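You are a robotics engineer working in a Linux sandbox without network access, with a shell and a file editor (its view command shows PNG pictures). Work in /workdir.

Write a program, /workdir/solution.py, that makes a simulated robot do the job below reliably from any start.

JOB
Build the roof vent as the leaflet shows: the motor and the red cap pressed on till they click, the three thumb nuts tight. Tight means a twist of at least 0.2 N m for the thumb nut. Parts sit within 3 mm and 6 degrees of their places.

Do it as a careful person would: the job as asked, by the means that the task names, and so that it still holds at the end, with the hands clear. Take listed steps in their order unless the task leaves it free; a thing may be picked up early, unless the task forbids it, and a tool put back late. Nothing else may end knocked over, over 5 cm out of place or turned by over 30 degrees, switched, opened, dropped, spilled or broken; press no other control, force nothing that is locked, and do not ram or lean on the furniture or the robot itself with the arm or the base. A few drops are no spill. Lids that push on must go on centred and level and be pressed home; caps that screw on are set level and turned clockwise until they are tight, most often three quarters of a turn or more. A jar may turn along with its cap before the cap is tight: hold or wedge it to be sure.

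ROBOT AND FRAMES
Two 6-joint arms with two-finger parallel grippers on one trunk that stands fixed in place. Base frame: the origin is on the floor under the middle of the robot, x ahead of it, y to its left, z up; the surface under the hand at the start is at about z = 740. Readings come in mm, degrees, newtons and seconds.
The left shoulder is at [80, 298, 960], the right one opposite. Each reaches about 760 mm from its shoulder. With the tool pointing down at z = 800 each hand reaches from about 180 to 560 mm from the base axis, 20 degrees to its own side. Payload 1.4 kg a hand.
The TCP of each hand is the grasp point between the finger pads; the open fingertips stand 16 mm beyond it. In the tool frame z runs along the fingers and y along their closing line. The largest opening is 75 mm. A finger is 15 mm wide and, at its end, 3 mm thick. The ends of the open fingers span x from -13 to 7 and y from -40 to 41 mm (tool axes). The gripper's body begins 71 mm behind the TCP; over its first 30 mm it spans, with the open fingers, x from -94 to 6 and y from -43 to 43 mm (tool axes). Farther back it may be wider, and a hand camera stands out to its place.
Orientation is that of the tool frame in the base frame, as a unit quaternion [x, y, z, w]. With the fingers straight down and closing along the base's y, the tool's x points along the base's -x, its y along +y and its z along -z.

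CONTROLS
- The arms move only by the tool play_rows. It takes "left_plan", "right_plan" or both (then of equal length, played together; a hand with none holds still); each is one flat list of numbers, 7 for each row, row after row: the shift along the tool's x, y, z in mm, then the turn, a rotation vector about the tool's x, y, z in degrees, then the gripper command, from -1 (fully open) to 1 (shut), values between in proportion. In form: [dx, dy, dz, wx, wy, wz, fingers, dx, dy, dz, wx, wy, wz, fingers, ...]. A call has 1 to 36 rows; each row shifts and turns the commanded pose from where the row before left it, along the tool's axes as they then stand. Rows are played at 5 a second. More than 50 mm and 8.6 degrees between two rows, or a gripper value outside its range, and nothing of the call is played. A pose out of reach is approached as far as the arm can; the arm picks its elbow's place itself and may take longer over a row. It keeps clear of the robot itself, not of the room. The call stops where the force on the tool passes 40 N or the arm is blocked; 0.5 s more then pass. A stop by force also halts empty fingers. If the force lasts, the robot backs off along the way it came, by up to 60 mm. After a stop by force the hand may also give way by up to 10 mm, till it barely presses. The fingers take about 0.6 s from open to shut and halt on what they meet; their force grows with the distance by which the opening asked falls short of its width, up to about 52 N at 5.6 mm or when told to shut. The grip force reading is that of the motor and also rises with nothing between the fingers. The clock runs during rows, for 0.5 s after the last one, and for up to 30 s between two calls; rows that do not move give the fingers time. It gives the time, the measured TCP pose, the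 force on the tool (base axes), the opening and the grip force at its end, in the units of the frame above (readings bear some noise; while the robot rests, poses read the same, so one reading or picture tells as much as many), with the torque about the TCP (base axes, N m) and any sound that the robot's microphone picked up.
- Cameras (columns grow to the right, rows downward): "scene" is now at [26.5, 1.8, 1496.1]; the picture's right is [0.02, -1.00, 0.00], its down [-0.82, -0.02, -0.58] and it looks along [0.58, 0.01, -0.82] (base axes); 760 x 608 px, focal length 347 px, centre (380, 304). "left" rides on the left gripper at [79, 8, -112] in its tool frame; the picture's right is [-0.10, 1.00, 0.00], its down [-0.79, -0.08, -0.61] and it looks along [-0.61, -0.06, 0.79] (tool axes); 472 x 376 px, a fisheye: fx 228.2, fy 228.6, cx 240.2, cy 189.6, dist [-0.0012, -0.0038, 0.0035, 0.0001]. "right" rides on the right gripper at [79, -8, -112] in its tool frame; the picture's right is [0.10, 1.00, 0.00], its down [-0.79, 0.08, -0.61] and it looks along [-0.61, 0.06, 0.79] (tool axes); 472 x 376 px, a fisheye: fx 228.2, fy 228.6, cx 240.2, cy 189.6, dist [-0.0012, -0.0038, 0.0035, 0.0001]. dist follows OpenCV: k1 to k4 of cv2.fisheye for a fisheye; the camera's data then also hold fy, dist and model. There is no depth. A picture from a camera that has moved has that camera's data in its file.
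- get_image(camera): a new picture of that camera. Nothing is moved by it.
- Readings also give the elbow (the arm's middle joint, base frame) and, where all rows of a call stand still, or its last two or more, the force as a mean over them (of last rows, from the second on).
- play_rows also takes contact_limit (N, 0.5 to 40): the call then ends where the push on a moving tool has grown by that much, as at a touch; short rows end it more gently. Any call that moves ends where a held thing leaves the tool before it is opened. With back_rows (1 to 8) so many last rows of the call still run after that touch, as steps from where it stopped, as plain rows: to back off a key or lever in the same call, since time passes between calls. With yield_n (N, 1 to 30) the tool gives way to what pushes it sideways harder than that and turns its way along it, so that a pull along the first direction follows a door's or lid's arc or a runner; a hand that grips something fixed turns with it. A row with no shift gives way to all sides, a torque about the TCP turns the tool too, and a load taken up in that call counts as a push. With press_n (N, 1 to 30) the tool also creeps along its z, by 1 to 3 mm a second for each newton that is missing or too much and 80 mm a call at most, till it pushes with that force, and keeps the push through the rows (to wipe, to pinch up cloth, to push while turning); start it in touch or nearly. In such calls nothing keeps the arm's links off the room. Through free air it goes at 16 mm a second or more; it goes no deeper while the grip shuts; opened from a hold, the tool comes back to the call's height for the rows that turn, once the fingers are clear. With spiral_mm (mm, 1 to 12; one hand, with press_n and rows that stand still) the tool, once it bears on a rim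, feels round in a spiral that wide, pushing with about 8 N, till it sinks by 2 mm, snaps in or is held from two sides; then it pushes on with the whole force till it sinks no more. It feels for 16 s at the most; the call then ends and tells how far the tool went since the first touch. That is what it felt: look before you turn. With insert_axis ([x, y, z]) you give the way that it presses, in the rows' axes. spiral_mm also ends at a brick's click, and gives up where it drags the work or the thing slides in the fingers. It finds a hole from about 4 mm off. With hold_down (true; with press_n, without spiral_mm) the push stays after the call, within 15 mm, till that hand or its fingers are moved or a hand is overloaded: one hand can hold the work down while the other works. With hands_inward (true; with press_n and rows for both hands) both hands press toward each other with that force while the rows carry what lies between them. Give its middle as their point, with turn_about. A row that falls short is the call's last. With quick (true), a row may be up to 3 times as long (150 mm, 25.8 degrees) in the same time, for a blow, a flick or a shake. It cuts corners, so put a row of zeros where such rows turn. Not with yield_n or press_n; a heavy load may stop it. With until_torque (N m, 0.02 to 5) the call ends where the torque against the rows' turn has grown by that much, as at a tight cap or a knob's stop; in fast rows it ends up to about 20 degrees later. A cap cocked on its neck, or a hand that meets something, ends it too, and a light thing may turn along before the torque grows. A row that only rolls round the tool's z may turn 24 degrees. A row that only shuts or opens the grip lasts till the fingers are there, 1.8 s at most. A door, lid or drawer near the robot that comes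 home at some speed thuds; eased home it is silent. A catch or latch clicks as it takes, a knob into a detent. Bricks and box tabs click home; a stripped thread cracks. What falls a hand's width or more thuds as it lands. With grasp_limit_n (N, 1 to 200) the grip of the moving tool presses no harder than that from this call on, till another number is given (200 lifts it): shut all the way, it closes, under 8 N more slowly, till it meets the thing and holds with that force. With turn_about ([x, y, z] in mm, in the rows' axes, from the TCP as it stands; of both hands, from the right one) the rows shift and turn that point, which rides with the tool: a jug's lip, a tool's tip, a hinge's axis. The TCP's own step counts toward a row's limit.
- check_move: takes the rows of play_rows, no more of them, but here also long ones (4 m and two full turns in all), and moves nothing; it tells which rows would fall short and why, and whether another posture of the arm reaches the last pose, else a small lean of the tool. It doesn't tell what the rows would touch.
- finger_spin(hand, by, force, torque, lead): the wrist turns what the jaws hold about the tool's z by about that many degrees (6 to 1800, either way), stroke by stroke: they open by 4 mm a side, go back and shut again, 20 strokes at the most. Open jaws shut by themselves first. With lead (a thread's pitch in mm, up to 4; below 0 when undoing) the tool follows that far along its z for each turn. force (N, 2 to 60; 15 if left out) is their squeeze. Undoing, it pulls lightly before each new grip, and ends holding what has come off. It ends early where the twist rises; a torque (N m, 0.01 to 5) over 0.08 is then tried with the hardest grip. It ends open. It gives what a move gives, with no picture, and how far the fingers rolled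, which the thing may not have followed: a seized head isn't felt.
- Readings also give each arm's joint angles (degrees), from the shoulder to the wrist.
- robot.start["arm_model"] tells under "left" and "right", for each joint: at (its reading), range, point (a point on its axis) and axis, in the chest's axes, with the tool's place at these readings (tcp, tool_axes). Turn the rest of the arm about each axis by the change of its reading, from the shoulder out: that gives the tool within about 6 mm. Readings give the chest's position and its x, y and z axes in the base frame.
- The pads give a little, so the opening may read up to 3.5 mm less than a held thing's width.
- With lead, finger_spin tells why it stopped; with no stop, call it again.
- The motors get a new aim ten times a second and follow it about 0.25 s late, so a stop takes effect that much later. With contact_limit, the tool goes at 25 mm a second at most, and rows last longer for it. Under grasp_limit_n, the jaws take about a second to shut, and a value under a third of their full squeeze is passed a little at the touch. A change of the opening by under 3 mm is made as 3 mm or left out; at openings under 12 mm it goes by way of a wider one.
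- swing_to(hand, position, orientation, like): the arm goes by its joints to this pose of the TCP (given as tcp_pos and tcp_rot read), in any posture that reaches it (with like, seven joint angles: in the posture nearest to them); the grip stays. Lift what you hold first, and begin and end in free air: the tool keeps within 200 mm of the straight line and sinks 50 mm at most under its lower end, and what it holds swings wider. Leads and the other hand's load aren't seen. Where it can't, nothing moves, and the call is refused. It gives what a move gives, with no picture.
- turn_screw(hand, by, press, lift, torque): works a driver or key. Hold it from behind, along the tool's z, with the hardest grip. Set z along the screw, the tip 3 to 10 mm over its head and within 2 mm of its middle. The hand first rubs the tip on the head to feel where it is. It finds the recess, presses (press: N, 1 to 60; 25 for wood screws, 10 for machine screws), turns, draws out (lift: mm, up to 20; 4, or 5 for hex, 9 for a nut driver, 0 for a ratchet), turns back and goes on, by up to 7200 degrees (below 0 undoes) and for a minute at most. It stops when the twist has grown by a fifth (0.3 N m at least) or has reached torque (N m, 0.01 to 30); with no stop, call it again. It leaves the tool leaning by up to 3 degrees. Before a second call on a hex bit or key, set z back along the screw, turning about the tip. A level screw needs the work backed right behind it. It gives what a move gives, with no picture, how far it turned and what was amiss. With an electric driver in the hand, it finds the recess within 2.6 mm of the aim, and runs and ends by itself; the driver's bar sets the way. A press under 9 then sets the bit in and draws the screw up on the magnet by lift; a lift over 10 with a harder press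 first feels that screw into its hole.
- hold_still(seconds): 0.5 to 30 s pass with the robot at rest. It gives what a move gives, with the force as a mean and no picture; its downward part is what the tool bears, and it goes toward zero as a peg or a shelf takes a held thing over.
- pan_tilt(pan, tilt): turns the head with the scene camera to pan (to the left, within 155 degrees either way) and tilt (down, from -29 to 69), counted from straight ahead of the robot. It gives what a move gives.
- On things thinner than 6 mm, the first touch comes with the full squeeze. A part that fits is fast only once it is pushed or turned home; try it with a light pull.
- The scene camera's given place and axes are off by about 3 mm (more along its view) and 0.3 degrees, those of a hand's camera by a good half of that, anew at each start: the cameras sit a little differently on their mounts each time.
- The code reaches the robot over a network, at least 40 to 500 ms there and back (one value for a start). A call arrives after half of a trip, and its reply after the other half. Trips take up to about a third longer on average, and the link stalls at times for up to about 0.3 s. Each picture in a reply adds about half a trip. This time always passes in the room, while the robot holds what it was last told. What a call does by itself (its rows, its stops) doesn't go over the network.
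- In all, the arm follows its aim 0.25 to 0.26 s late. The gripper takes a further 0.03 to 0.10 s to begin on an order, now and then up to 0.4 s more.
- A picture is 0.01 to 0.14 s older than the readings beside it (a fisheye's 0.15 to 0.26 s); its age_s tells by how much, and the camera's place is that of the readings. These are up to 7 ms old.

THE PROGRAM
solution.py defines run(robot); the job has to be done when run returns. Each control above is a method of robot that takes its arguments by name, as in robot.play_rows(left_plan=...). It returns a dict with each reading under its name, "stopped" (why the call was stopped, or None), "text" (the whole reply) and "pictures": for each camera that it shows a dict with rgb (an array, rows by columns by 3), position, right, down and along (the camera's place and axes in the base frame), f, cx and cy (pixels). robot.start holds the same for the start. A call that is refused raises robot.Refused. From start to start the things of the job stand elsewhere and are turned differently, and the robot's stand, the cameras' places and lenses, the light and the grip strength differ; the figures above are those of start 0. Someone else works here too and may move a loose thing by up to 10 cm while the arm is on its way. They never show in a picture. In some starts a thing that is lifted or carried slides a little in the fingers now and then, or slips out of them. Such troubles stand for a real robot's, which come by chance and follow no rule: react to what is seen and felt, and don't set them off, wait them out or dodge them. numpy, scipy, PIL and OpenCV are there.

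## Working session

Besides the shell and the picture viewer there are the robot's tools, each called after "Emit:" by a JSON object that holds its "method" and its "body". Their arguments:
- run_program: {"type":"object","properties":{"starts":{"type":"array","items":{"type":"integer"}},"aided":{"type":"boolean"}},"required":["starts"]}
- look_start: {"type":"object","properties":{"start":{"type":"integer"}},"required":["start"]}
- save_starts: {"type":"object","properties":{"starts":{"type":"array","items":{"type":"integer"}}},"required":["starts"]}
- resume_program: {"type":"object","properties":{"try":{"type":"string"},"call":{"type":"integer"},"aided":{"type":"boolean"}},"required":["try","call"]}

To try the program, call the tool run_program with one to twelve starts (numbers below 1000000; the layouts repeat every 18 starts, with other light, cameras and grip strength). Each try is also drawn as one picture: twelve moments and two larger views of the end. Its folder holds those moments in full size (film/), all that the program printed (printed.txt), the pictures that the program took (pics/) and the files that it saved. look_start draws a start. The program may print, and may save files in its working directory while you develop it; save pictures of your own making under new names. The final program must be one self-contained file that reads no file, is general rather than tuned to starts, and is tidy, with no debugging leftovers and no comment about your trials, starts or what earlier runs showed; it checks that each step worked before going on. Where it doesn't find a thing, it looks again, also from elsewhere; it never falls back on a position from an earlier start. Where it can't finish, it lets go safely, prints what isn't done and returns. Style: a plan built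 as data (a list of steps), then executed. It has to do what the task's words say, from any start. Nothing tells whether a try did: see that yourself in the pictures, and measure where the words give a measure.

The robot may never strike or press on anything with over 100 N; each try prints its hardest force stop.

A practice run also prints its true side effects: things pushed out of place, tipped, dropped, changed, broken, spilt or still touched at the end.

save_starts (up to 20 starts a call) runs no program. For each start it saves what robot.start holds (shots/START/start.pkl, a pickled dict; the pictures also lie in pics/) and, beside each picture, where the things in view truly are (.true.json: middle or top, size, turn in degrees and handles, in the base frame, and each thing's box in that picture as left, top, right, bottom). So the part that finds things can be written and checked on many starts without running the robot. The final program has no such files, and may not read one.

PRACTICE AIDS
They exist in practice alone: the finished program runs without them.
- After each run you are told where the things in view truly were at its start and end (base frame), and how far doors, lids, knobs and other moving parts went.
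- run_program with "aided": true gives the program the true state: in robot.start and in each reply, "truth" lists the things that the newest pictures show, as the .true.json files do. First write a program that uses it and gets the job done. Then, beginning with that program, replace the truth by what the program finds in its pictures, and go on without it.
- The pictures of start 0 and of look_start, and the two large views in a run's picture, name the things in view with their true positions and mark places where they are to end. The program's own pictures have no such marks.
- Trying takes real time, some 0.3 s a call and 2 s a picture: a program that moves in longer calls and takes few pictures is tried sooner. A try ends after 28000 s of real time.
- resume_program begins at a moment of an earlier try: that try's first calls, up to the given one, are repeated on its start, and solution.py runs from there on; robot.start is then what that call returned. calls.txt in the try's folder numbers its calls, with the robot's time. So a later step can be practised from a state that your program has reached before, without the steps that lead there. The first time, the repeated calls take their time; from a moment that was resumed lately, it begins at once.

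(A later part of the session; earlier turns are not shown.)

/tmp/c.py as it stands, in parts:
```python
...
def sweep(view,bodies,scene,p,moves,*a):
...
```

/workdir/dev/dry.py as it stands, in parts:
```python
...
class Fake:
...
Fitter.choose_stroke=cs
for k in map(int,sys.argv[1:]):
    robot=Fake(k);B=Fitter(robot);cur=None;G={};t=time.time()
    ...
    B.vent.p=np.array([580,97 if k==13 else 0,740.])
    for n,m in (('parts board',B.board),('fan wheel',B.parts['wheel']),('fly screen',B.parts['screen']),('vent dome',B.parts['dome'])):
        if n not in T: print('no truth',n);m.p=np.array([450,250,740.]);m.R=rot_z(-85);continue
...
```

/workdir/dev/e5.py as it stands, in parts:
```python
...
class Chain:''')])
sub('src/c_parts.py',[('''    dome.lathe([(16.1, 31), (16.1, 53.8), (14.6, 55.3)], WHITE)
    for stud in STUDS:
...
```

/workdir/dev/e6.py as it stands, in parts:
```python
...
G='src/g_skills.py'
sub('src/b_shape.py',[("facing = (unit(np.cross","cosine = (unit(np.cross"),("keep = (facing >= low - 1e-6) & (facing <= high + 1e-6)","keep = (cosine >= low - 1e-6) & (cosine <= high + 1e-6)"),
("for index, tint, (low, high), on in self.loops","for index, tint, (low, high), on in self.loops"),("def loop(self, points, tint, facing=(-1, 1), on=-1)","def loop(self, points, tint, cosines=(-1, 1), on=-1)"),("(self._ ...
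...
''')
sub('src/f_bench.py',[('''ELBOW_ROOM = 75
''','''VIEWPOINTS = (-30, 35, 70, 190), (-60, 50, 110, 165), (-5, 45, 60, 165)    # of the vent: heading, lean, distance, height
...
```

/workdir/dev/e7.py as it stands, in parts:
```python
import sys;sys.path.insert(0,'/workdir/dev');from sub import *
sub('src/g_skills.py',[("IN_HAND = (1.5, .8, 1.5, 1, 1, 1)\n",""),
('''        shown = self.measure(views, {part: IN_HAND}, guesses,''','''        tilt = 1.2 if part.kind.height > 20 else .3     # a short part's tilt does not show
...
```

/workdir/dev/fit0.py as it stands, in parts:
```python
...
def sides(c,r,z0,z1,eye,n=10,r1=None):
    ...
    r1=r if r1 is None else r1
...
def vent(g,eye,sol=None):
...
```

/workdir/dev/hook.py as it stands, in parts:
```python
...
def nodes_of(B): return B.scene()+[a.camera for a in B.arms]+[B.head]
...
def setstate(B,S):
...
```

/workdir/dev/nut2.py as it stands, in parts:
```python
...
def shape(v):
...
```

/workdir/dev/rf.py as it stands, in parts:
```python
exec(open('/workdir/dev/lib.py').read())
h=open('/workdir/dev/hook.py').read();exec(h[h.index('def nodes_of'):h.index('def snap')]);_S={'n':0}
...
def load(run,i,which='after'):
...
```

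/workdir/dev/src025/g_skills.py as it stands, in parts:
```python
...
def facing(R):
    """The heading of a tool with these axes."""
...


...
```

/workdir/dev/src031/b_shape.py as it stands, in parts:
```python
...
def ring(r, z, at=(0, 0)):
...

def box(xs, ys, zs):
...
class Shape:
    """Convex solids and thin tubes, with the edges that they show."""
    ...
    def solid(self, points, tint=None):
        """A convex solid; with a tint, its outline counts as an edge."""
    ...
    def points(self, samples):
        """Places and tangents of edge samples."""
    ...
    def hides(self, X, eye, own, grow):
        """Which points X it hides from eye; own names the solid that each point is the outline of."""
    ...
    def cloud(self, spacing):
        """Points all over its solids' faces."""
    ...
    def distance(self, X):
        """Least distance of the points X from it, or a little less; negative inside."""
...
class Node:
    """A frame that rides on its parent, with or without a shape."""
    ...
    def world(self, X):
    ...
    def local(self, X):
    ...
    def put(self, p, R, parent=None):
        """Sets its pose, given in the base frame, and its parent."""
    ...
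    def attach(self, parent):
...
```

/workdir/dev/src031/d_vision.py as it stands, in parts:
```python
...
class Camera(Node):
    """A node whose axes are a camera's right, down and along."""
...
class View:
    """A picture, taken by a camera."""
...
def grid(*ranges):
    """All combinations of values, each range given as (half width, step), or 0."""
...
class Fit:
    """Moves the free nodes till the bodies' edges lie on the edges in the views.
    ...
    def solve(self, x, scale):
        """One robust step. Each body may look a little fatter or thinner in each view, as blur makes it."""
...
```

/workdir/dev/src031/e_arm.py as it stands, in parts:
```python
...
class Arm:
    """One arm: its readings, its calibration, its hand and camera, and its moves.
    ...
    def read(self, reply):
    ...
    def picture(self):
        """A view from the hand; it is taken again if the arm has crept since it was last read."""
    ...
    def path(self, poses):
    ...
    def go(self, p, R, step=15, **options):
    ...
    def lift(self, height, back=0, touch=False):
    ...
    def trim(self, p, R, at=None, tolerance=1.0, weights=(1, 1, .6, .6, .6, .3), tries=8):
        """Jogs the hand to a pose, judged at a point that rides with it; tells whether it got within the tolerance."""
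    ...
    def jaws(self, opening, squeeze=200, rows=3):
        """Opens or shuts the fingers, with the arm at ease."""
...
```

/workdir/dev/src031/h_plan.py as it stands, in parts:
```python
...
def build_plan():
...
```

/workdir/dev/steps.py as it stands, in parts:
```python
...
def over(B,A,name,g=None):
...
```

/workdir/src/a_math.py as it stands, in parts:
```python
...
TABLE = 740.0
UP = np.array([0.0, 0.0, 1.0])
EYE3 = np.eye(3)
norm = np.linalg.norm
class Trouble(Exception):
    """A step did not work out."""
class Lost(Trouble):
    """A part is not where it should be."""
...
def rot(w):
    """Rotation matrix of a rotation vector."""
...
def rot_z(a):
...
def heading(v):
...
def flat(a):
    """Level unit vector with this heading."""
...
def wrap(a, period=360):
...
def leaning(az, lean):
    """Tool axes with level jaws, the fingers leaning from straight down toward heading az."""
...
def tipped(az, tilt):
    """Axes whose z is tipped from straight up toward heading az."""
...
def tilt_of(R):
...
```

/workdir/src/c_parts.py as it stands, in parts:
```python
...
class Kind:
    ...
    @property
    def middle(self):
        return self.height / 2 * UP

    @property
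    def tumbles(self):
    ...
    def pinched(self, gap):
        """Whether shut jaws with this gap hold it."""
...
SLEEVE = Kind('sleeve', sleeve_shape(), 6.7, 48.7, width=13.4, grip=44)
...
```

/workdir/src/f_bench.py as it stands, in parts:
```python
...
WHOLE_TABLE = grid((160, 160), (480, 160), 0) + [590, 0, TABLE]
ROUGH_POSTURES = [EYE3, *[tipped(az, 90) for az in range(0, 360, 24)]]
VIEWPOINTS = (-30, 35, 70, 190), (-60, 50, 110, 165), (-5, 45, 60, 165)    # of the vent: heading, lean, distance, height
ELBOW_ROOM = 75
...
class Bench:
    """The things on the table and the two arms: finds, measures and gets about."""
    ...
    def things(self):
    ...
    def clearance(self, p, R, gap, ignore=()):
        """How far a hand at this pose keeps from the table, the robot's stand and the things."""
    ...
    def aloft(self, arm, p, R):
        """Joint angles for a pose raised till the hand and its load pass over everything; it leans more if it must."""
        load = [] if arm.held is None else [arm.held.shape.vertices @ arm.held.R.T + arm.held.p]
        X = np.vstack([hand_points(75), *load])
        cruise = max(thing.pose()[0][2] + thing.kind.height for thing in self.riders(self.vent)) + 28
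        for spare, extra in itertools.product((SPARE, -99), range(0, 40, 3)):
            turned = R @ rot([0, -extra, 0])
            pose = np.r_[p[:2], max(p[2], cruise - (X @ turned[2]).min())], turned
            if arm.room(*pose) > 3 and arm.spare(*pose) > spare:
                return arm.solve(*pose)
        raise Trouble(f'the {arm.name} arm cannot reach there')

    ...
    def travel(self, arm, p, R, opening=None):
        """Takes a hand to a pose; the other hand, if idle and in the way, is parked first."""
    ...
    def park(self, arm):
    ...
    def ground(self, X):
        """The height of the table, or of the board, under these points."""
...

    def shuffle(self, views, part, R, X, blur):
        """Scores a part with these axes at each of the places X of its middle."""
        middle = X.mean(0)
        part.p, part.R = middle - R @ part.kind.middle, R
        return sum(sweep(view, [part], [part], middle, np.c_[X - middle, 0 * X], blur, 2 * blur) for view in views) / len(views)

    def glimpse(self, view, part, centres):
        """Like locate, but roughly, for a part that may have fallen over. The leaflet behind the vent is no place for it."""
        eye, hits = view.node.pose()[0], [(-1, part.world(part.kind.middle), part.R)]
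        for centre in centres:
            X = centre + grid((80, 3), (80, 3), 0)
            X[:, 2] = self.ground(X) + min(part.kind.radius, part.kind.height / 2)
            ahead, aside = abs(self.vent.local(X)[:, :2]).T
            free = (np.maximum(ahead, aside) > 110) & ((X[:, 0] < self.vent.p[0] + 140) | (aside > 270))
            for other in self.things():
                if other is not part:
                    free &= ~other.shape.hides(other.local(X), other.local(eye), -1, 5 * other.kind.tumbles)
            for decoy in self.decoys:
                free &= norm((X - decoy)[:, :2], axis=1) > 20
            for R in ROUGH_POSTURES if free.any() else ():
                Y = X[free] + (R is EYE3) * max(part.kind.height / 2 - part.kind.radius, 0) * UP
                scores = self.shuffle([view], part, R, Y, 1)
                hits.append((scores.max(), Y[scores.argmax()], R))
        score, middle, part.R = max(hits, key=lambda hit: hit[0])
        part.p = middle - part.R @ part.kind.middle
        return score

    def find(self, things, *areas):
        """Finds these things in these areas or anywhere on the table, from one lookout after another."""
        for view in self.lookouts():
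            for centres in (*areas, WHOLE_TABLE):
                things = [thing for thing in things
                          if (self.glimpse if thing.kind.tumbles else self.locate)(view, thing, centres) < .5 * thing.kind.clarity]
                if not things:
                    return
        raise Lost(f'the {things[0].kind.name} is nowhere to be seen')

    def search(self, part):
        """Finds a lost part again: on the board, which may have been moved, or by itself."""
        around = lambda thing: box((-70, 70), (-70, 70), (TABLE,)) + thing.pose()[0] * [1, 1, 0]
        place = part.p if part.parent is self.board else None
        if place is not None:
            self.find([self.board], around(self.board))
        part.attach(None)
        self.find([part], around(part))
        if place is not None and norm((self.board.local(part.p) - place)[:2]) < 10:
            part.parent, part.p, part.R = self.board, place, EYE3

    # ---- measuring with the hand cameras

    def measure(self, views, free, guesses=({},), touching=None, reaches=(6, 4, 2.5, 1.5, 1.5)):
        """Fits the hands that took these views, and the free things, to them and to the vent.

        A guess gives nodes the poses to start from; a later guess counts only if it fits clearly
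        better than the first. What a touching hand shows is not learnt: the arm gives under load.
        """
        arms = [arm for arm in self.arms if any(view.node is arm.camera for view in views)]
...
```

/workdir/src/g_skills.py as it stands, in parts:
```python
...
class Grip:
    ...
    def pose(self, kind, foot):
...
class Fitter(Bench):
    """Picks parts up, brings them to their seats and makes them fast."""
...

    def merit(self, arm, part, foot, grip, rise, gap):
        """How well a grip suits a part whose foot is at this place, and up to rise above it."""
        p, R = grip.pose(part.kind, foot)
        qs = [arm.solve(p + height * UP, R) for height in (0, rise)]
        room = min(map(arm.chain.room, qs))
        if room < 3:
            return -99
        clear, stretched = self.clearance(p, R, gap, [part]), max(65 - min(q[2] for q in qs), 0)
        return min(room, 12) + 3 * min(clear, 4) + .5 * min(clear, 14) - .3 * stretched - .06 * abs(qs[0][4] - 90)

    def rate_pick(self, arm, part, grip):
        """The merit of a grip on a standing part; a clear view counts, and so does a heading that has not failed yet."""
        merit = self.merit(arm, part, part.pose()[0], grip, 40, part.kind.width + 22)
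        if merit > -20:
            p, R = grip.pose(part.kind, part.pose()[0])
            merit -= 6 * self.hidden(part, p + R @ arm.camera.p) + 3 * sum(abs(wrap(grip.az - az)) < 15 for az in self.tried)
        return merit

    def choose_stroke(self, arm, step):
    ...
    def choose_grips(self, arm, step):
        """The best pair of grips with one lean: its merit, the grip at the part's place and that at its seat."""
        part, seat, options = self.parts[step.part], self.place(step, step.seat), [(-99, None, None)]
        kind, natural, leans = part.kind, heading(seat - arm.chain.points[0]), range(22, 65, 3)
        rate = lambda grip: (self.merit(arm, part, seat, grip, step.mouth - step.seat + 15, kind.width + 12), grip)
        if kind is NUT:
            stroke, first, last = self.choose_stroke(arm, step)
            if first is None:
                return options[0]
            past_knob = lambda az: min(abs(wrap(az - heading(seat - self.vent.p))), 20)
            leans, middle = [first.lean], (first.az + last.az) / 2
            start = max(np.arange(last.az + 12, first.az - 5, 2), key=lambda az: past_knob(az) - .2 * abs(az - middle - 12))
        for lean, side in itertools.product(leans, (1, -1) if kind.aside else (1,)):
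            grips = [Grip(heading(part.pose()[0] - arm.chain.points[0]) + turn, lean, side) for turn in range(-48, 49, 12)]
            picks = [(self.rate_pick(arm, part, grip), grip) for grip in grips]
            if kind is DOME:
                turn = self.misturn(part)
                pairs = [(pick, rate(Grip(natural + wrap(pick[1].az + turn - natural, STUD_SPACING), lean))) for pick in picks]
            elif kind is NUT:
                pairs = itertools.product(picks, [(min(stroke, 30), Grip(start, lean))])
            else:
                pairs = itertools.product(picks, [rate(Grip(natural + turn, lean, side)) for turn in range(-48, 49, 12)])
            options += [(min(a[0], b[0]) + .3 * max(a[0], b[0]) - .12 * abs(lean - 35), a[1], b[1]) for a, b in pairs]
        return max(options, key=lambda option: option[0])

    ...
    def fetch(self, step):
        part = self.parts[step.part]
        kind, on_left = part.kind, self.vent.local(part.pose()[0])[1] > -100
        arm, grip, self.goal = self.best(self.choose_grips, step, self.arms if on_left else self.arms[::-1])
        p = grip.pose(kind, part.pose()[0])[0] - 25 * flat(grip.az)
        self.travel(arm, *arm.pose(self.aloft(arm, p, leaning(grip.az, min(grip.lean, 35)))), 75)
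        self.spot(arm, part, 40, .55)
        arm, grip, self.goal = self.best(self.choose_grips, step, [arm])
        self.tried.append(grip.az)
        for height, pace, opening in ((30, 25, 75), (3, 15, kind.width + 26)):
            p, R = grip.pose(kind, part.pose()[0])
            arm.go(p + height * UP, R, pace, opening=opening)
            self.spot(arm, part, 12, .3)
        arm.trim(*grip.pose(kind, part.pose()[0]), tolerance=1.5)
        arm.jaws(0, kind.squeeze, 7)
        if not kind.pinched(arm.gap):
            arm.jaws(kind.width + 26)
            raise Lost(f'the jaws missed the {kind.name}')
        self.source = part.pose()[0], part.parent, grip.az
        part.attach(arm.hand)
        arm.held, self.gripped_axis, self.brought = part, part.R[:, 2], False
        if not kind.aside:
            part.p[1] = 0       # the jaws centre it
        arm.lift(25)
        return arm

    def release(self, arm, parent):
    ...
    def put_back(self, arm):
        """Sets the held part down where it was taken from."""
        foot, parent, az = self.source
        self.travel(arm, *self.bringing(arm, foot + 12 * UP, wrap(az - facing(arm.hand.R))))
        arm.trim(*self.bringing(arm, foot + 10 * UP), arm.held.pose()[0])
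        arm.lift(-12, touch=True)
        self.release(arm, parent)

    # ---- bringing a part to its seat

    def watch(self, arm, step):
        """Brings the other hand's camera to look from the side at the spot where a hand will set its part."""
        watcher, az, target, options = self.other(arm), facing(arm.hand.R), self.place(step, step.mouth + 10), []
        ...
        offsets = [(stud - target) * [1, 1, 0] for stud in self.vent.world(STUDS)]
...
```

View /workdir/v/a.png

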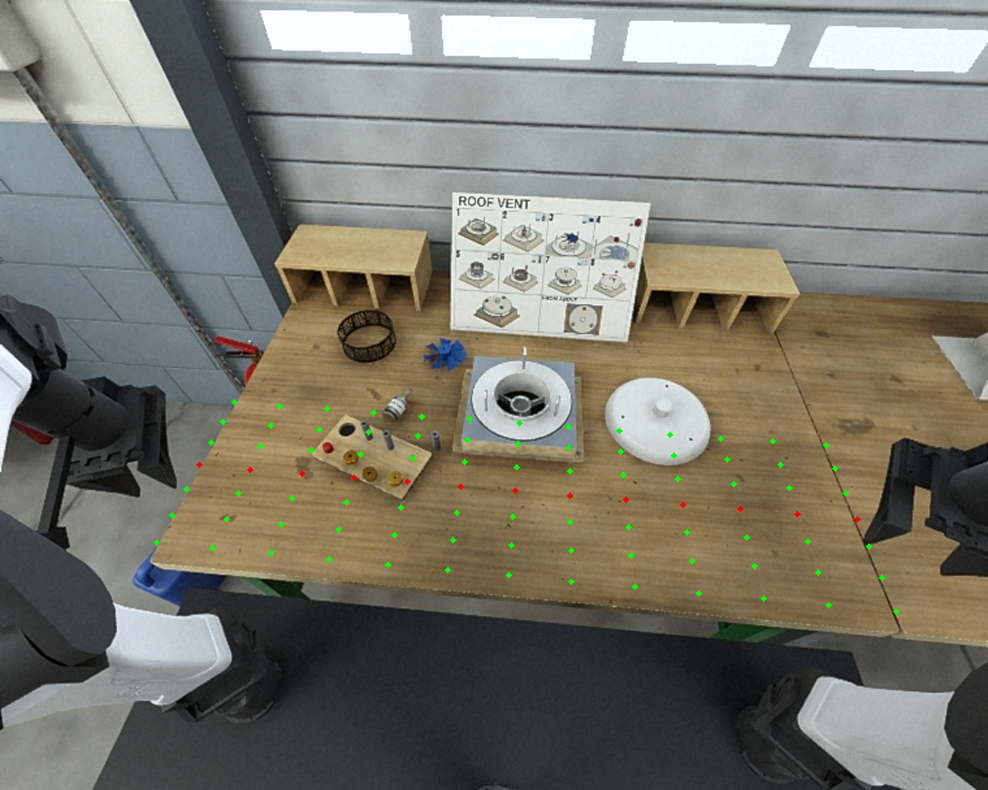

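```bash
cd /workdir; export OMP_NUM_THREADS=1 OPENBLAS_NUM_THREADS=1; cp -r src dev/src033; cat > /tmp/e1.py <<'E'
import sys;sys.path.insert(0,'/workdir/dev');from sub import *
sub('src/c_parts.py' if 'def middle' in open('src/c_parts.py').read() else 'src/b_shape.py',[
('''    def middle(self):
        return self.height / 2 * UP
''','''    def middle(self):
        """The middle of its main body."""
        return self.shape.solids[0][3]
''')])
F='src/f_bench.py'
sub(F,[('''ROUGH_POSTURES = [EYE3, *[tipped(az, 90) for az in range(0, 360, 24)]]
''','''LYING = [tipped(az, 90) for az in range(0, 180, 15)]
POSTURES = [tipped(az, tilt) for tilt in range(0, 181, 18)
            for az in np.linspace(0, 360, 1 + int(19 * np.sin(np.radians(tilt))), endpoint=False)]
UPRIGHT = 7     # degrees
''')])
cut(F,'    def shuffle(','    def find(','''    def glimpse(self, view, part, centres):
        """Like locate, but by its main body alone, for a part that may have fallen over. The leaflet is no place for it."""
        kind, eye, hits = part.kind, view.node.pose()[0], [(-1, part.world(part.kind.middle))]
        index, tint, *_ = kind.shape.solids[0]
        body = Shape().solid(kind.shape.vertices[index] - kind.middle, tint)
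        for centre in centres:
            X = centre + grid((80, 3), (80, 3), 0)
            X[:, 2] = self.ground(X)
            ahead, aside = abs(self.vent.local(X)[:, :2]).T
            free = (np.maximum(ahead, aside) > 110) & ((X[:, 0] < self.vent.p[0] + 140) | (aside > 270))
            for other in self.things():
                if other is not part:
                    free &= ~other.shape.hides(other.local(X + 8 * UP), other.local(eye), -1, 5 * other.kind.tumbles)
            for decoy in self.decoys:
                free &= norm((X - decoy)[:, :2], axis=1) > 20
            for R in (EYE3, *LYING) if free.any() else ():
                Y = X[free] + (kind.middle[2] if R is EYE3 else kind.radius) * UP
                scores = sweep(view, [Node(body, Y.mean(0), R)], [], Y.mean(0), np.c_[Y - Y.mean(0), 0 * Y], 1, 2)
                hits.append((scores.max(), Y[scores.argmax()]))
        score, middle = max(hits, key=lambda hit: hit[0])
        part.put(middle - kind.middle, EYE3)
        return score

''')
cut(F,'    def search(','    # ---- measuring with','''    def nearest(self, p):
        return min(self.arms, key=lambda arm: norm(arm.chain.points[0] - p))

    def look_round(self, part):
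        """Close views of a part from three sides."""
        middle, views = part.world(part.kind.middle), []
        arm = self.nearest(middle)
        for turn, lean in ((-40, 40), (40, 40), (0, 5)):
            for share, height in itertools.product((1, .5), range(50, 130, 15)):
                p, R = middle + height * UP, leaning(heading(middle - arm.chain.points[0]) + share * turn, lean + 30 * (1 - share))
                if arm.room(p, R) > 3 and self.clearance(p, R, 75, [part]) > 15:
                    self.travel(arm, p, R, 75)
                    view = arm.picture()
                    self.measure([view], {})
                    view.node = Camera(None, *arm.camera.pose())
                    view.node.white = arm.camera.white
                    views.append(view)
                    break
        return views

    def examine(self, part, views):
        """Works out from these views how a part lies; tells whether it is that part at all."""
        kind, middle, hits, fits = part.kind, part.world(part.kind.middle), [], []
        shifts = grid((15, 3), (15, 3), (9, 3), 0, 0, 0)
        for R in POSTURES:
            part.put(middle - R @ kind.middle, R)
            scores = sum((sweep(view, [part], [part], middle, shifts, 2, 6) for view in views), np.zeros(len(shifts)))
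            hits.append((scores.max(), part.p + shifts[scores.argmax(), :3], R))
        for k, (_, part.p, part.R) in enumerate([hits[0], *sorted(hits, key=lambda hit: -hit[0])[:8]]):
            fit = Fit(views, [part], self.things(), {part: (3, 3, 3, 10, 10, 10) if k else (3, 3, 3, 1, 1, 0)}, (6, 4, 2.5, 1.5, 1.5))
            fits.append((fit.merit + 4 * (k == 0), fit.share[part], part.p, part.R))
        _, share, part.p, part.R = max(fits, key=lambda fit: fit[0])
        if kind is SLEEVE and tilt_of(part.R) > 90:     # its ends are alike
            part.put(part.world(kind.height * UP), part.R @ rot([180, 0, 0]))
        if tilt_of(part.R) < UPRIGHT:
            part.R = EYE3
        return share > .6 * kind.clarity

    def search(self, part):
        """Finds a lost part again: on the board, which may have been moved, or by itself."""
        around = lambda thing: box((-70, 70), (-70, 70), (TABLE,)) + thing.pose()[0] * [1, 1, 0]
        place = part.p if part.parent is self.board else None
        if place is not None:
            self.find([self.board], around(self.board))
        part.attach(None)
        area, self.decoys = around(part), []
        for _ in range(5):
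            self.find([part], area)
            self.decoys.append(part.p)
            if not part.kind.tumbles or self.examine(part, self.look_round(part)):
                break
        else:
            raise Lost(f'the {part.kind.name} is nowhere to be seen')
        if place is not None and norm((self.board.local(part.p) - place)[:2]) < 10 and tilt_of(part.R) < UPRIGHT:
            part.attach(self.board)

''')
sub(F,[('range(0, 40, 3)):\n            turned','range(0, 80, 3)):\n            turned')])
G='src/g_skills.py'
cut(G,'    def merit(','    def rate_pick(','''    def merit(self, arm, part, p, R, rise, gap):
        """How well a pose suits a hand that holds this part, and the poses up to rise above it."""
        qs = [arm.solve(p + height * UP, R) for height in (0, rise)]
        room = min(map(arm.chain.room, qs))
        if room < 3:
            return -99
        clear, stretched = self.clearance(p, R, gap, [part]), max(65 - min(q[2] for q in qs), 0)
        return min(room, 12) + 3 * min(clear, 4) + .5 * min(clear, 14) - .3 * stretched - .06 * abs(qs[0][4] - 90)

''')
sub(G,[('''        merit = self.merit(arm, part, part.pose()[0], grip, 40, part.kind.width + 22)
        if merit > -20:
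            p, R = grip.pose(part.kind, part.pose()[0])
''','''        p, R = grip.pose(part.kind, part.pose()[0])
        merit = self.merit(arm, part, p, R, 40, part.kind.width + 22)
        if merit > -20:
'''),
('self.merit(arm, part, seat, grip, step.mouth','self.merit(arm, part, *grip.pose(kind, seat), step.mouth'),
('''        arm.trim(*grip.pose(kind, part.pose()[0]), tolerance=1.5)
        arm.jaws(0, kind.squeeze, 7)
        if not kind.pinched(arm.gap):
            arm.jaws(kind.width + 26)
            raise Lost(f'the jaws missed the {kind.name}')
        self.source = part.pose()[0], part.parent, grip.az
        part.attach(arm.hand)
        arm.held, self.gripped_axis, self.brought = part, part.R[:, 2], False
        if not kind.aside:
            part.p[1] = 0       # the jaws centre it
        arm.lift(25)
        return arm
''','''        self.seize(arm, part, *grip.pose(kind, part.pose()[0]))
        return arm

    def seize(self, arm, part, p, R):
        """Shuts the jaws on a part at this pose of the hand, and lifts it."""
        kind, opening = part.kind, arm.opening
        arm.trim(p, R, tolerance=1.5)
        arm.jaws(0, kind.squeeze, 7)
        if not kind.pinched(arm.gap):
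            arm.jaws(opening)
            raise Lost(f'the jaws missed the {kind.name}')
        self.source = part.pose()[0], part.parent, facing(R)
        part.attach(arm.hand)
        arm.held, self.gripped_axis, self.brought = part, part.R[:, 2], False
        if not kind.aside:
            part.p[1] = 0       # the jaws centre it
        arm.lift(25)
'''),
('''    # ---- bringing a part to its seat
''','''    # ---- standing a fallen part up

    def pinch(self, part, R):
        """The hand's pose that has the fingertips round a fallen part's middle, clear of the ground."""
        kind, middle = part.kind, part.world(part.kind.middle)
        p = middle - (16 - .55 * min(kind.radius, kind.middle[2])) * R[:, 2]
        tips = box((-5.5, 6), (-kind.width / 2, kind.width / 2), (16,)) @ R.T + p
        return p + max((self.ground(tips) - tips[:, 2]).max(), 0) * UP, R

    def choose_turnover(self, arm, part):
        """How best to turn a fallen part toward upright, by a change of lean: merit, tool axes at first, lean at last.

        Where there is no room for that, the part is only laid elsewhere.
        """
        axis, options = part.R[:, 2], [(-99, None, None)]
        for az, lean in itertools.product(heading(axis) + np.arange(0, 360, 20), range(-40, 51, 10)):
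            p, R = self.pinch(part, leaning(az, lean))
            tilt = heading([axis[2], axis @ flat(az)])
            for turn in (np.clip(tilt, -90, 90), wrap(tilt, 90)):
                if abs(R[:, 1] @ axis) < .1 and -46 < lean + turn < 56:
                    merit = self.merit(arm, part, p + 4 * UP, R, 30, part.kind.width + 14)
                    options.append((merit - .15 * abs(tilt - turn) - .04 * abs(lean + turn / 2 - 15), R, np.clip(lean + turn, -42, 52)))
        return max(options, key=lambda option: option[0])

    def choose_landing(self, arm, lean):
        """The hand's pose, at this lean, that sets the held part on a free spot of the table."""
        part, options = arm.held, [(-99, None, None)]
        X = part.shape.vertices @ part.R.T + part.p
        for spot in grid((40, 40), (250, 50), 0) + [380, 200 * arm.side, TABLE]:
            free = min(thing.shape.distance(thing.local(ring(30, TABLE + 10, spot[:2]))) for thing in self.things() if thing is not part)
            for az in range(-180, 180, 20) if free > 20 else ():
                R = leaning(az, lean)
                p = spot - (X @ R[2]).min() * UP
                options.append((self.merit(arm, part, p + 4 * UP, R, 60, part.kind.width + 12) + .1 * free, p, R))
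        merit, p, R = max(options, key=lambda option: option[0])
        if merit < 0:
            raise Trouble(f'there is no room to set the {part.kind.name} down')
        return p, R

    def stand_up(self, part):
        """Turns a fallen part upright, by a quarter turn at the most each time."""
        for _ in range(4):
            if tilt_of(part.pose()[1]) < UPRIGHT:
                return
            (merit, R, lean), arm = max(((self.choose_turnover(arm, part), arm) for arm in self.arms), key=lambda option: option[0][0])
            if merit < -40:
                break
            self.travel(arm, self.pinch(part, R)[0] + 30 * UP, R, 75)
            self.measure([arm.picture()], {part: (1.5, 1.5, .7, 1, 1, 2)})
            arm.go(*self.pinch(part, R), opening=part.kind.width + 14, touch=True)
            self.seize(arm, part, *self.pinch(part, R))
            p, R = self.choose_landing(arm, lean)
            self.travel(arm, p + 12 * UP, R)
            arm.trim(p + 10 * UP, R, weights=(.2, .2, .6, .6, .6, .1))
            arm.lift(p[2] - 3 - arm.hand.p[2], touch=True)
            self.release(arm, None)
            if not self.examine(part, self.look_round(part)):
                raise Lost(f'the {part.kind.name} has rolled away')
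        raise Trouble(f'the {part.kind.name} cannot be stood up')

    # ---- bringing a part to its seat
'''),
('''        part = self.parts[step.part]
        kind, on_left''','''        part = self.parts[step.part]
        self.stand_up(part)
        kind, on_left'''),
])
E
python /tmp/e1.py; cat > dev/gl.py <<'E'
exec(open('/workdir/dev/rf.py').read())
B=Fitter(Stub);ims=[]
for f in sorted(glob.glob('/workdir/runs/033_*/d_*.pkl'),key=lambda f:f.split('/')[-1]):
    D=pickle.load(open(f,'rb'));name=D['name'];part=B.parts[name]
    if not part.kind.tumbles or name.split()[0] not in sys.argv[1]: continue
    out=[]
    for k,im,ff,c,d,S in D['views'][:2]:
        setstate(B,S);N=nodes_of(B);v=View(dict(rgb=im,f=1,cx=0,cy=0),N[k]);v.f,v.centre,v.dist=ff,c,d
        T=[t for t in D['truth'] if name.split()[0] in t['name']];others=[o.world(o.kind.middle) for o in B.parts.values() if o.kind is part.kind and o is not part]
        t=max(T,key=lambda t:min([norm(o-t['centre']) for o in others]+[999]))
        A=box((-70,70),(-70,70),(TABLE,))+D['at']*[1,1,0];B.decoys=[];s=B.glimpse(v,part,A);e=part.world(part.kind.middle)-t['centre']
        B.decoys=[t['centre']+x for x in grid((20,20),(20,20),0)];s2=B.glimpse(v,part,A);out.append(f'{s:.2f} {e.round().astype(int).tolist()} ({s2:.2f})')
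    print(f.split('/')[-2][9:],name,t['tilt'],*out)
E
(time python dev/gl.py motor,cap > /tmp/g1.txt 2>&1) 2>&1 | grep real & python dev/gl.py nut,sleeve > /tmp/g2.txt 2>&1; wait; cat /tmp/g1.txt /tmp/g2.txt
```

```text
real	1m16.924s
177 cap 0 0.95 [0, -5, 0] (0.00) 0.97 [2, -3, 0] (0.00)
179 cap 0 1.00 [1, 2, 0] (0.00) 0.99 [1, 0, 0] (0.00)
176 cap 0 0.91 [-5, 3, 0] (0.00) 0.89 [-2, 2, 0] (0.00)
172 cap 0 0.82 [-3, -2, 0] (0.00) 0.83 [-3, 1, 0] (0.00)
173 cap 0 0.94 [0, 4, 0] (0.03) 0.91 [0, 4, 0] (0.01)
178 cap 0 0.93 [3, -5, 0] (0.00) 0.91 [6, -2, 0] (0.00)
170 cap 129 0.88 [2, 4, 0] (0.00) 0.88 [2, 1, 0] (0.00)
174 cap 0 0.80 [1, 8, 0] (0.00) 0.85 [1, 8, 0] (0.00)
171 cap 0 0.96 [7, 3, 0] (0.04) 0.96 [7, 3, 0] (0.00)
177 motor 0 0.50 [9, -2, -20] (0.37) 0.50 [9, 0, -20] (0.36)
179 motor 0 0.42 [0, 0, -12] (0.26) 0.34 [3, 3, -12] (0.29)
176 motor 0 0.56 [5, 10, -20] (0.28) 0.60 [5, 7, -20] (0.29)
172 motor 90 0.59 [-13, 3, 0] (0.39) 0.56 [-16, 9, 0] (0.37)
175 motor 89 0.53 [32, 2, 0] (0.32) 0.52 [29, -1, 0] (0.31)
173 motor 0 0.60 [12, 11, -32] (0.32) 0.55 [14, 11, -32] (0.32)
178 motor 0 0.48 [8, -1, -12] (0.29) 0.47 [8, -1, -12] (0.31)
170 motor 110 0.49 [-5, 9, 0] (0.28) 0.50 [-11, 3, 0] (0.26)
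174 motor 0 0.55 [7, 10, -20] (0.29) 0.55 [7, 12, -20] (0.23)
171 motor 111 0.44 [-8, 6, -1] (0.32) 0.42 [-11, 3, -1] (0.33)
177 nut 0 34 0.71 [-2, -1, -1] (0.25) 0.82 [1, -1, -1] (0.22)
179 nut 0 39 0.71 [-1, 1, -2] (0.43) 0.76 [-1, 1, -2] (0.36)
176 nut 1 180 0.72 [-3, 4, 1] (0.21) 0.68 [-3, 4, 1] (0.20)
172 nut 1 13 0.90 [-2, -1, 0] (0.19) 0.89 [-2, -1, 0] (0.19)
175 nut 0 40 0.93 [5, 5, -2] (0.27) 0.88 [3, 5, -2] (0.34)
173 nut 0 39 0.77 [0, 4, -2] (0.23) 0.79 [0, 3, -2] (0.23)
178 nut 0 0 0.82 [2, -3, 2] (0.21) 0.78 [5, -3, 2] (0.24)
170 nut 1 180 0.72 [1, -3, 1] (0.27) 0.67 [1, -3, 1] (0.24)
174 nut 0 34 0.76 [0, 8, -1] (0.28) 0.78 [-2, 8, -1] (0.34)
171 nut 1 0 0.71 [3, 1, 2] (0.28) 0.79 [6, 1, 2] (0.26)
177 sleeve 2 107 0.59 [3, -4, -7] (0.42) 0.58 [3, -1, -7] (0.41)
179 sleeve 2 0 0.82 [3, 2, -1] (0.44) 0.77 [3, 2, -1] (0.43)
176 sleeve 1 90 0.71 [0, 5, 1] (0.43) 0.68 [0, 2, 1] (0.50)
172 sleeve 0 0 0.62 [-1, 0, -1] (0.32) 0.66 [-1, 0, -1] (0.35)
175 sleeve 2 90 0.61 [4, 5, 1] (0.44) 0.67 [4, 5, 1] (0.44)
173 sleeve 2 0 0.63 [-1, 3, -1] (0.50) 0.69 [2, 3, -1] (0.37)
178 sleeve 1 90 0.49 [2, -2, 1] (0.44) 0.71 [5, -2, 1] (0.41)
170 sleeve 0 90 0.69 [6, -1, 1] (0.51) 0.70 [6, -4, 1] (0.46)
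174 sleeve 1 104 0.48 [8, 11, -6] (0.40) 0.55 [8, 11, -6] (0.44)
171 sleeve 2 0 0.84 [8, 4, -1] (0.47) 0.80 [8, 4, -1] (0.45)
```

```bash
cd /workdir; export OMP_NUM_THREADS=1 OPENBLAS_NUM_THREADS=1; sed -i 's/grid((15, 3), (15, 3), (9, 3), 0, 0, 0)/grid((15, 3), (15, 3), (12, 3), 0, 0, 0)/' src/f_bench.py; cat > dev/dry2.py <<'E'
s=open('/workdir/dev/dry.py').read();exec(s[:s.index('for k in map(int')])
import traceback
def ex(s,part,views):
    if part.kind is SLEEVE and tilt_of(part.R)>90: part.put(part.world(48.7*UP),part.R@rot([180,0,0]))
    LOG.append(f'v{len(views)} t{tilt_of(part.R):.0f}@{part.p[:2].round()}')
    if tilt_of(part.R)<25: part.R=EYE3
    return True
Bench.examine=ex
class V: node=None
Arm.picture=lambda s:V()
ot=Fitter.choose_turnover
def ct(s,a,p):
    r=ot(s,a,p)
    if r[0]>-50: LOG.append(f'{a.name[0]}[{r[0]:.0f} az{facing(r[1]):.0f} {-heading([-r[1][2,2],-r[1][:,2]@flat(facing(r[1]))]):.0f}>{r[2]:.0f}]')
    return r
Fitter.choose_turnover=ct
for k in map(int,sys.argv[1:]):
  rng=np.random.default_rng(k)
  for name,tilt in (('motor',90),('sleeve 1',90),('nut 1',180),('nut 0',35),('cap',129)):
    robot=Fake(k%18);B=Fitter(robot);G={};T={};LOG=[];t0=time.time()
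    for c in ('scene','left','right'): T|={t['name']:t for t in json.load(open(f'/workdir/shots/{k%18}/pics/000_{c}.true.json'))['things']}
    B.vent.p=np.array([580,97 if k==13 else 0,740.])
    for n,m in (('parts board',B.board),('fan wheel',B.parts['wheel']),('fly screen',B.parts['screen']),('vent dome',B.parts['dome'])):
        if n not in T: m.p=np.array([450,250,740.]);m.R=rot_z(-85);continue
        m.p=np.r_[T[n]['centre'][:2],740];m.R=rot_z(T[n]['yaw']+(90 if n=='vent dome' else 0))
    cur=next(s for s in build_plan() if s.part==name);part=B.parts[name]
    for st in build_plan():
        if st.part==name: break
        m=B.parts[st.part];m.parent=B.vent;m.R=EYE3;m.p=np.array([*st.axis[:2],st.seat])
    home=part.pose()[0]
    for _ in range(200):
        R=tipped(rng.uniform(0,360),tilt);mid=home+rng.normal(0,25,3)*[1,1,0]
        X=(part.shape.vertices-part.kind.middle)@R.T+mid;mid[2]+=(B.ground(X)-X[:,2]).max();part.put(mid-R@part.kind.middle,R)
        if min(t.shape.distance(t.local(part.world(part.shape.cloud(4)))) for t in B.things() if t is not part)>-.5: break
    for a in B.arms: B.park(a)
    robot.worst={}
    try:
        B.examine(part,B.look_round(part));B.fetch(cur)
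    except Trouble as e: LOG.append(f'FAIL {e} {[f.name for f in traceback.extract_tb(e.__traceback__)]}')
    print(k,name,*LOG,*[a[1]+f'={b};' for a,b in robot.worst.items()],f'{time.time()-t0:.0f}s',flush=True)
E
python dev/dry2.py 0 2 4 > /tmp/g1.txt 2>&1 & python dev/dry2.py 5 10 13 > /tmp/g2.txt 2>&1; wait; cat /tmp/g1.txt /tmp/g2.txt | sed 's/\. / /g; s/\.\]/]/g'
```

```text
0 motor v3 t90@[477 377] l[24 az49 50>-40] v3 t0@[339 395] 10s
0 sleeve 1 v3 t90@[467 232] l[13 az-51 -0>0] v2 t90@[363 -42] l[11 az20 -0>0] r[11 az20 -0>0] v2 t90@[317 392] l[11 az20 -10>-10] v2 t90@[361 408] l[11 az20 -10>-10] v2 t90@[361 408] FAIL the sleeve cannot be stood up ['<module>', 'fetch', 'stand_up'] seize=-0.2; stand_up=-0.5; release=-0.4; 13s
0 nut 1 v3 t180@[467 218] l[7 az-90 50>-40] r[-6 az50 50>50] v2 t90@[340 399] l[24 az-100 -40>50] v3 t0@[346  45] stand_up=-1.9; seize=-0.6; look_round=-1.9; 15s
0 nut 0 v3 t35@[448 170] l[25 az42 10>-25] r[25 az42 50>15] v3 t0@[ 343 -300] seize=-0.1; stand_up=-0.7; look_round=-0.4; 12s
0 cap v3 t129@[419 315] l[1 az67 30>-9] v2 t90@[347 402] l[12 az20 -0>-0] v2 t90@[348 403] l[12 az20 -0>0] v2 t90@[332 -53] l[12 az20 -0>0] r[12 az20 -0>0] v2 t90@[348 -47] FAIL the red cap cannot be stood up ['<module>', 'fetch', 'stand_up'] stand_up=-1.5; seize=-1.2; release=0.3; 14s
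2 motor v3 t90@[495 324] l[25 az-266 -40>50] v3 t0@[345  46] 9s
2 sleeve 1 v3 t90@[555 260] l[22 az36 50>-40] v2 t0@[334 405] stand_up=-0.5; seize=-0.1; 7s
2 nut 1 v3 t180@[437 280] l[-2 az-81 50>-40] v2 t90@[341 399] l[24 az-100 -40>50] v3 t0@[346  45] stand_up=-3.2; seize=-2.6; look_round=-1.9; 13s
2 nut 0 v3 t35@[435 215] l[27 az-24 30>-5] v2 t0@[339 399] stand_up=0.4; look_round=-0.2; seize=-0.4; 7s
2 cap v3 t129@[429 363] l[15 az-12 -0>39] v3 t90@[339 399] l[12 az20 -0>0] v2 t90@[332 397] l[12 az20 -0>0] v2 t90@[348 -47] l[12 az20 -0>0] r[12 az20 -0>0] v2 t90@[338  -9] FAIL the red cap cannot be stood up ['<module>', 'fetch', 'stand_up'] stand_up=-1.3; release=-1.7; seize=0.8; 12s
4 motor v3 t90@[429 364] l[14 az-46 10>10] v2 t90@[324  63] l[14 az-40 -0>-0] r[14 az-220 -0>0] v3 t90@[ 361 -299] r[14 az0 -0>0] v3 t90@[ 362 -300] r[14 az0 -0>0] v2 t90@[ 323 -464] FAIL the motor cannot be stood up ['<module>', 'fetch', 'stand_up'] 14s
4 sleeve 1 v3 t90@[475 193] l[11 az-25 50>-40] v2 t0@[334 455] stand_up=-0.5; seize=-0.3; 9s
4 nut 1 v3 t180@[412 233] l[-1 az-91 -40>50] r[3 az89 50>-40] v3 t90@[ 339 -298] l[26 az-60 50>-40] r[24 az-240 -40>50] v2 t0@[341 442] stand_up=-2.0; seize=0.2; look_round=-2.2; 16s
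4 nut 0 v3 t35@[368 206] l[15 az74 30>-5] r[17 az74 50>15] v3 t0@[ 342 -299] stand_up=-0.3; seize=-0.6; look_round=-1.3; fetch=2.4; 8s
4 cap v3 t129@[343 343] l[13 az-1 -0>-39] v2 t90@[340 451] l[12 az-260 -0>0] v2 t90@[347  44] l[24 az-40 50>-40] r[15 az-40 50>-40] v2 t0@[342 441] stand_up=-1.7; release=-1.7; seize=-0.4; fetch=1.1; 11s
5 motor v3 t90@[392 287] l[11 az19 40>40] v3 t90@[324 394] l[14 az20 -0>0] v2 t90@[319 392] l[14 az20 -0>0] v2 t90@[361 -42] l[14 az20 50>-40] r[16 az20 50>-40] v3 t0@[ 337 -296] FAIL the motor cannot be stood up ['<module>', 'fetch', 'stand_up'] stand_up=-2.0; release=1.7; seize=1.1; 14s
5 sleeve 1 v3 t90@[480 220] l[14 az18 20>20] v3 t90@[367 409] l[13 az20 50>-40] v2 t0@[331 407] stand_up=-1.8; release=-2.0; seize=-0.4; 10s
5 nut 1 v3 t180@[454 199] l[9 az-263 -40>50] r[10 az57 50>-40] v3 t90@[ 340 -300] l[26 az-60 50>-40] r[25 az-240 -40>50] v2 t0@[339 392] stand_up=-2.1; seize=-1.2; look_round=-2.4; 15s
5 nut 0 v3 t35@[413 131] l[26 az-39 -0>-35] v2 t0@[339 443] stand_up=-1.2; seize=-0.4; look_round=-1.6; 7s
5 cap v3 t129@[381 282] l[19 az20 50>-40] v2 t39@[340 398] l[27 az-100 -10>29] v3 t0@[345 402] stand_up=-1.8; seize=0.5; release=-1.8; 7s
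10 motor v3 t90@[462 328] l[-16 az-16 50>50] v2 t90@[327  61] l[14 az-40 -0>0] r[14 az-40 -0>0] v2 t90@[323  64] l[14 az-40 -0>0] r[14 az-40 -0>0] v2 t90@[361 -42] l[14 az20 50>-40] r[16 az20 50>-40] v3 t0@[ 337 -296] FAIL the motor cannot be stood up ['<module>', 'fetch', 'stand_up'] stand_up=-3.3; release=1.8; seize=1.2; 11s
10 sleeve 1 v3 t90@[496 268] l[18 az5 50>-40] v2 t0@[334 456] stand_up=-0.5; seize=-0.6; 7s
10 nut 1 v3 t180@[405 246] l[9 az-127 -40>50] r[10 az53 50>-40] v3 t90@[ 340 -300] l[26 az-60 50>-40] r[25 az-240 -40>50] v2 t0@[341 445] stand_up=-0.7; seize=-1.1; look_round=-0.4; fetch=-0.1; 15s
10 nut 0 v3 t35@[401 196] l[23 az27 50>15] r[24 az27 50>15] v3 t0@[ 343 -300] stand_up=-0.6; look_round=-0.5; seize=-0.2; 10s
10 cap v3 t129@[398 352] l[5 az52 -0>39] v2 t90@[338  52] l[12 az-40 -0>0] r[12 az-40 -0>0] v2 t90@[333  56] l[12 az-40 -0>0] r[12 az-220 -0>-0] v2 t90@[ 333 -456] r[23 az40 -40>50] v3 t0@[ 389 -300] FAIL the red cap cannot be stood up ['<module>', 'fetch', 'stand_up'] stand_up=-2.4; release=-2.4; seize=-0.2; 15s
13 motor v3 t90@[452 350] l[15 az28 -0>0] v2 t90@[362 -42] l[19 az20 50>-40] r[21 az20 50>-40] v3 t0@[ 338 -296] stand_up=1.8; seize=2.1; 9s
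13 sleeve 1 v3 t90@[401 252] l[-4 az-32 20>20] v2 t90@[363  32] l[24 az-40 50>-40] r[15 az-40 50>-40] v2 t0@[331 457] stand_up=-2.2; seize=-0.4; release=-2.8; 8s
13 nut 1 v1 t180@[316 303] l[9 az-254 -40>50] r[10 az66 50>-40] v3 t90@[ 339 -299] l[26 az-60 50>-40] r[24 az-240 -40>50] v2 t0@[341 445] stand_up=-1.2; seize=0.4; look_round=-0.9; fetch=0.6; 14s
13 nut 0 v2 t35@[317 213] l[28 az17 -0>-35] r[-47 az17 30>-5] v2 t0@[339 444] stand_up=-1.8; look_round=-1.4; seize=-0.0; 9s
13 cap v3 t129@[403 317] l[-12 az-15 10>49] v3 t90@[340  51] l[12 az-40 -0>0] r[17 az-220 50>-40] FAIL the right arm cannot reach there ['<module>', 'fetch', 'stand_up', 'travel', 'route', 'aloft'] stand_up=-3.7; seize=-0.5; release=-2.1; 4s
```

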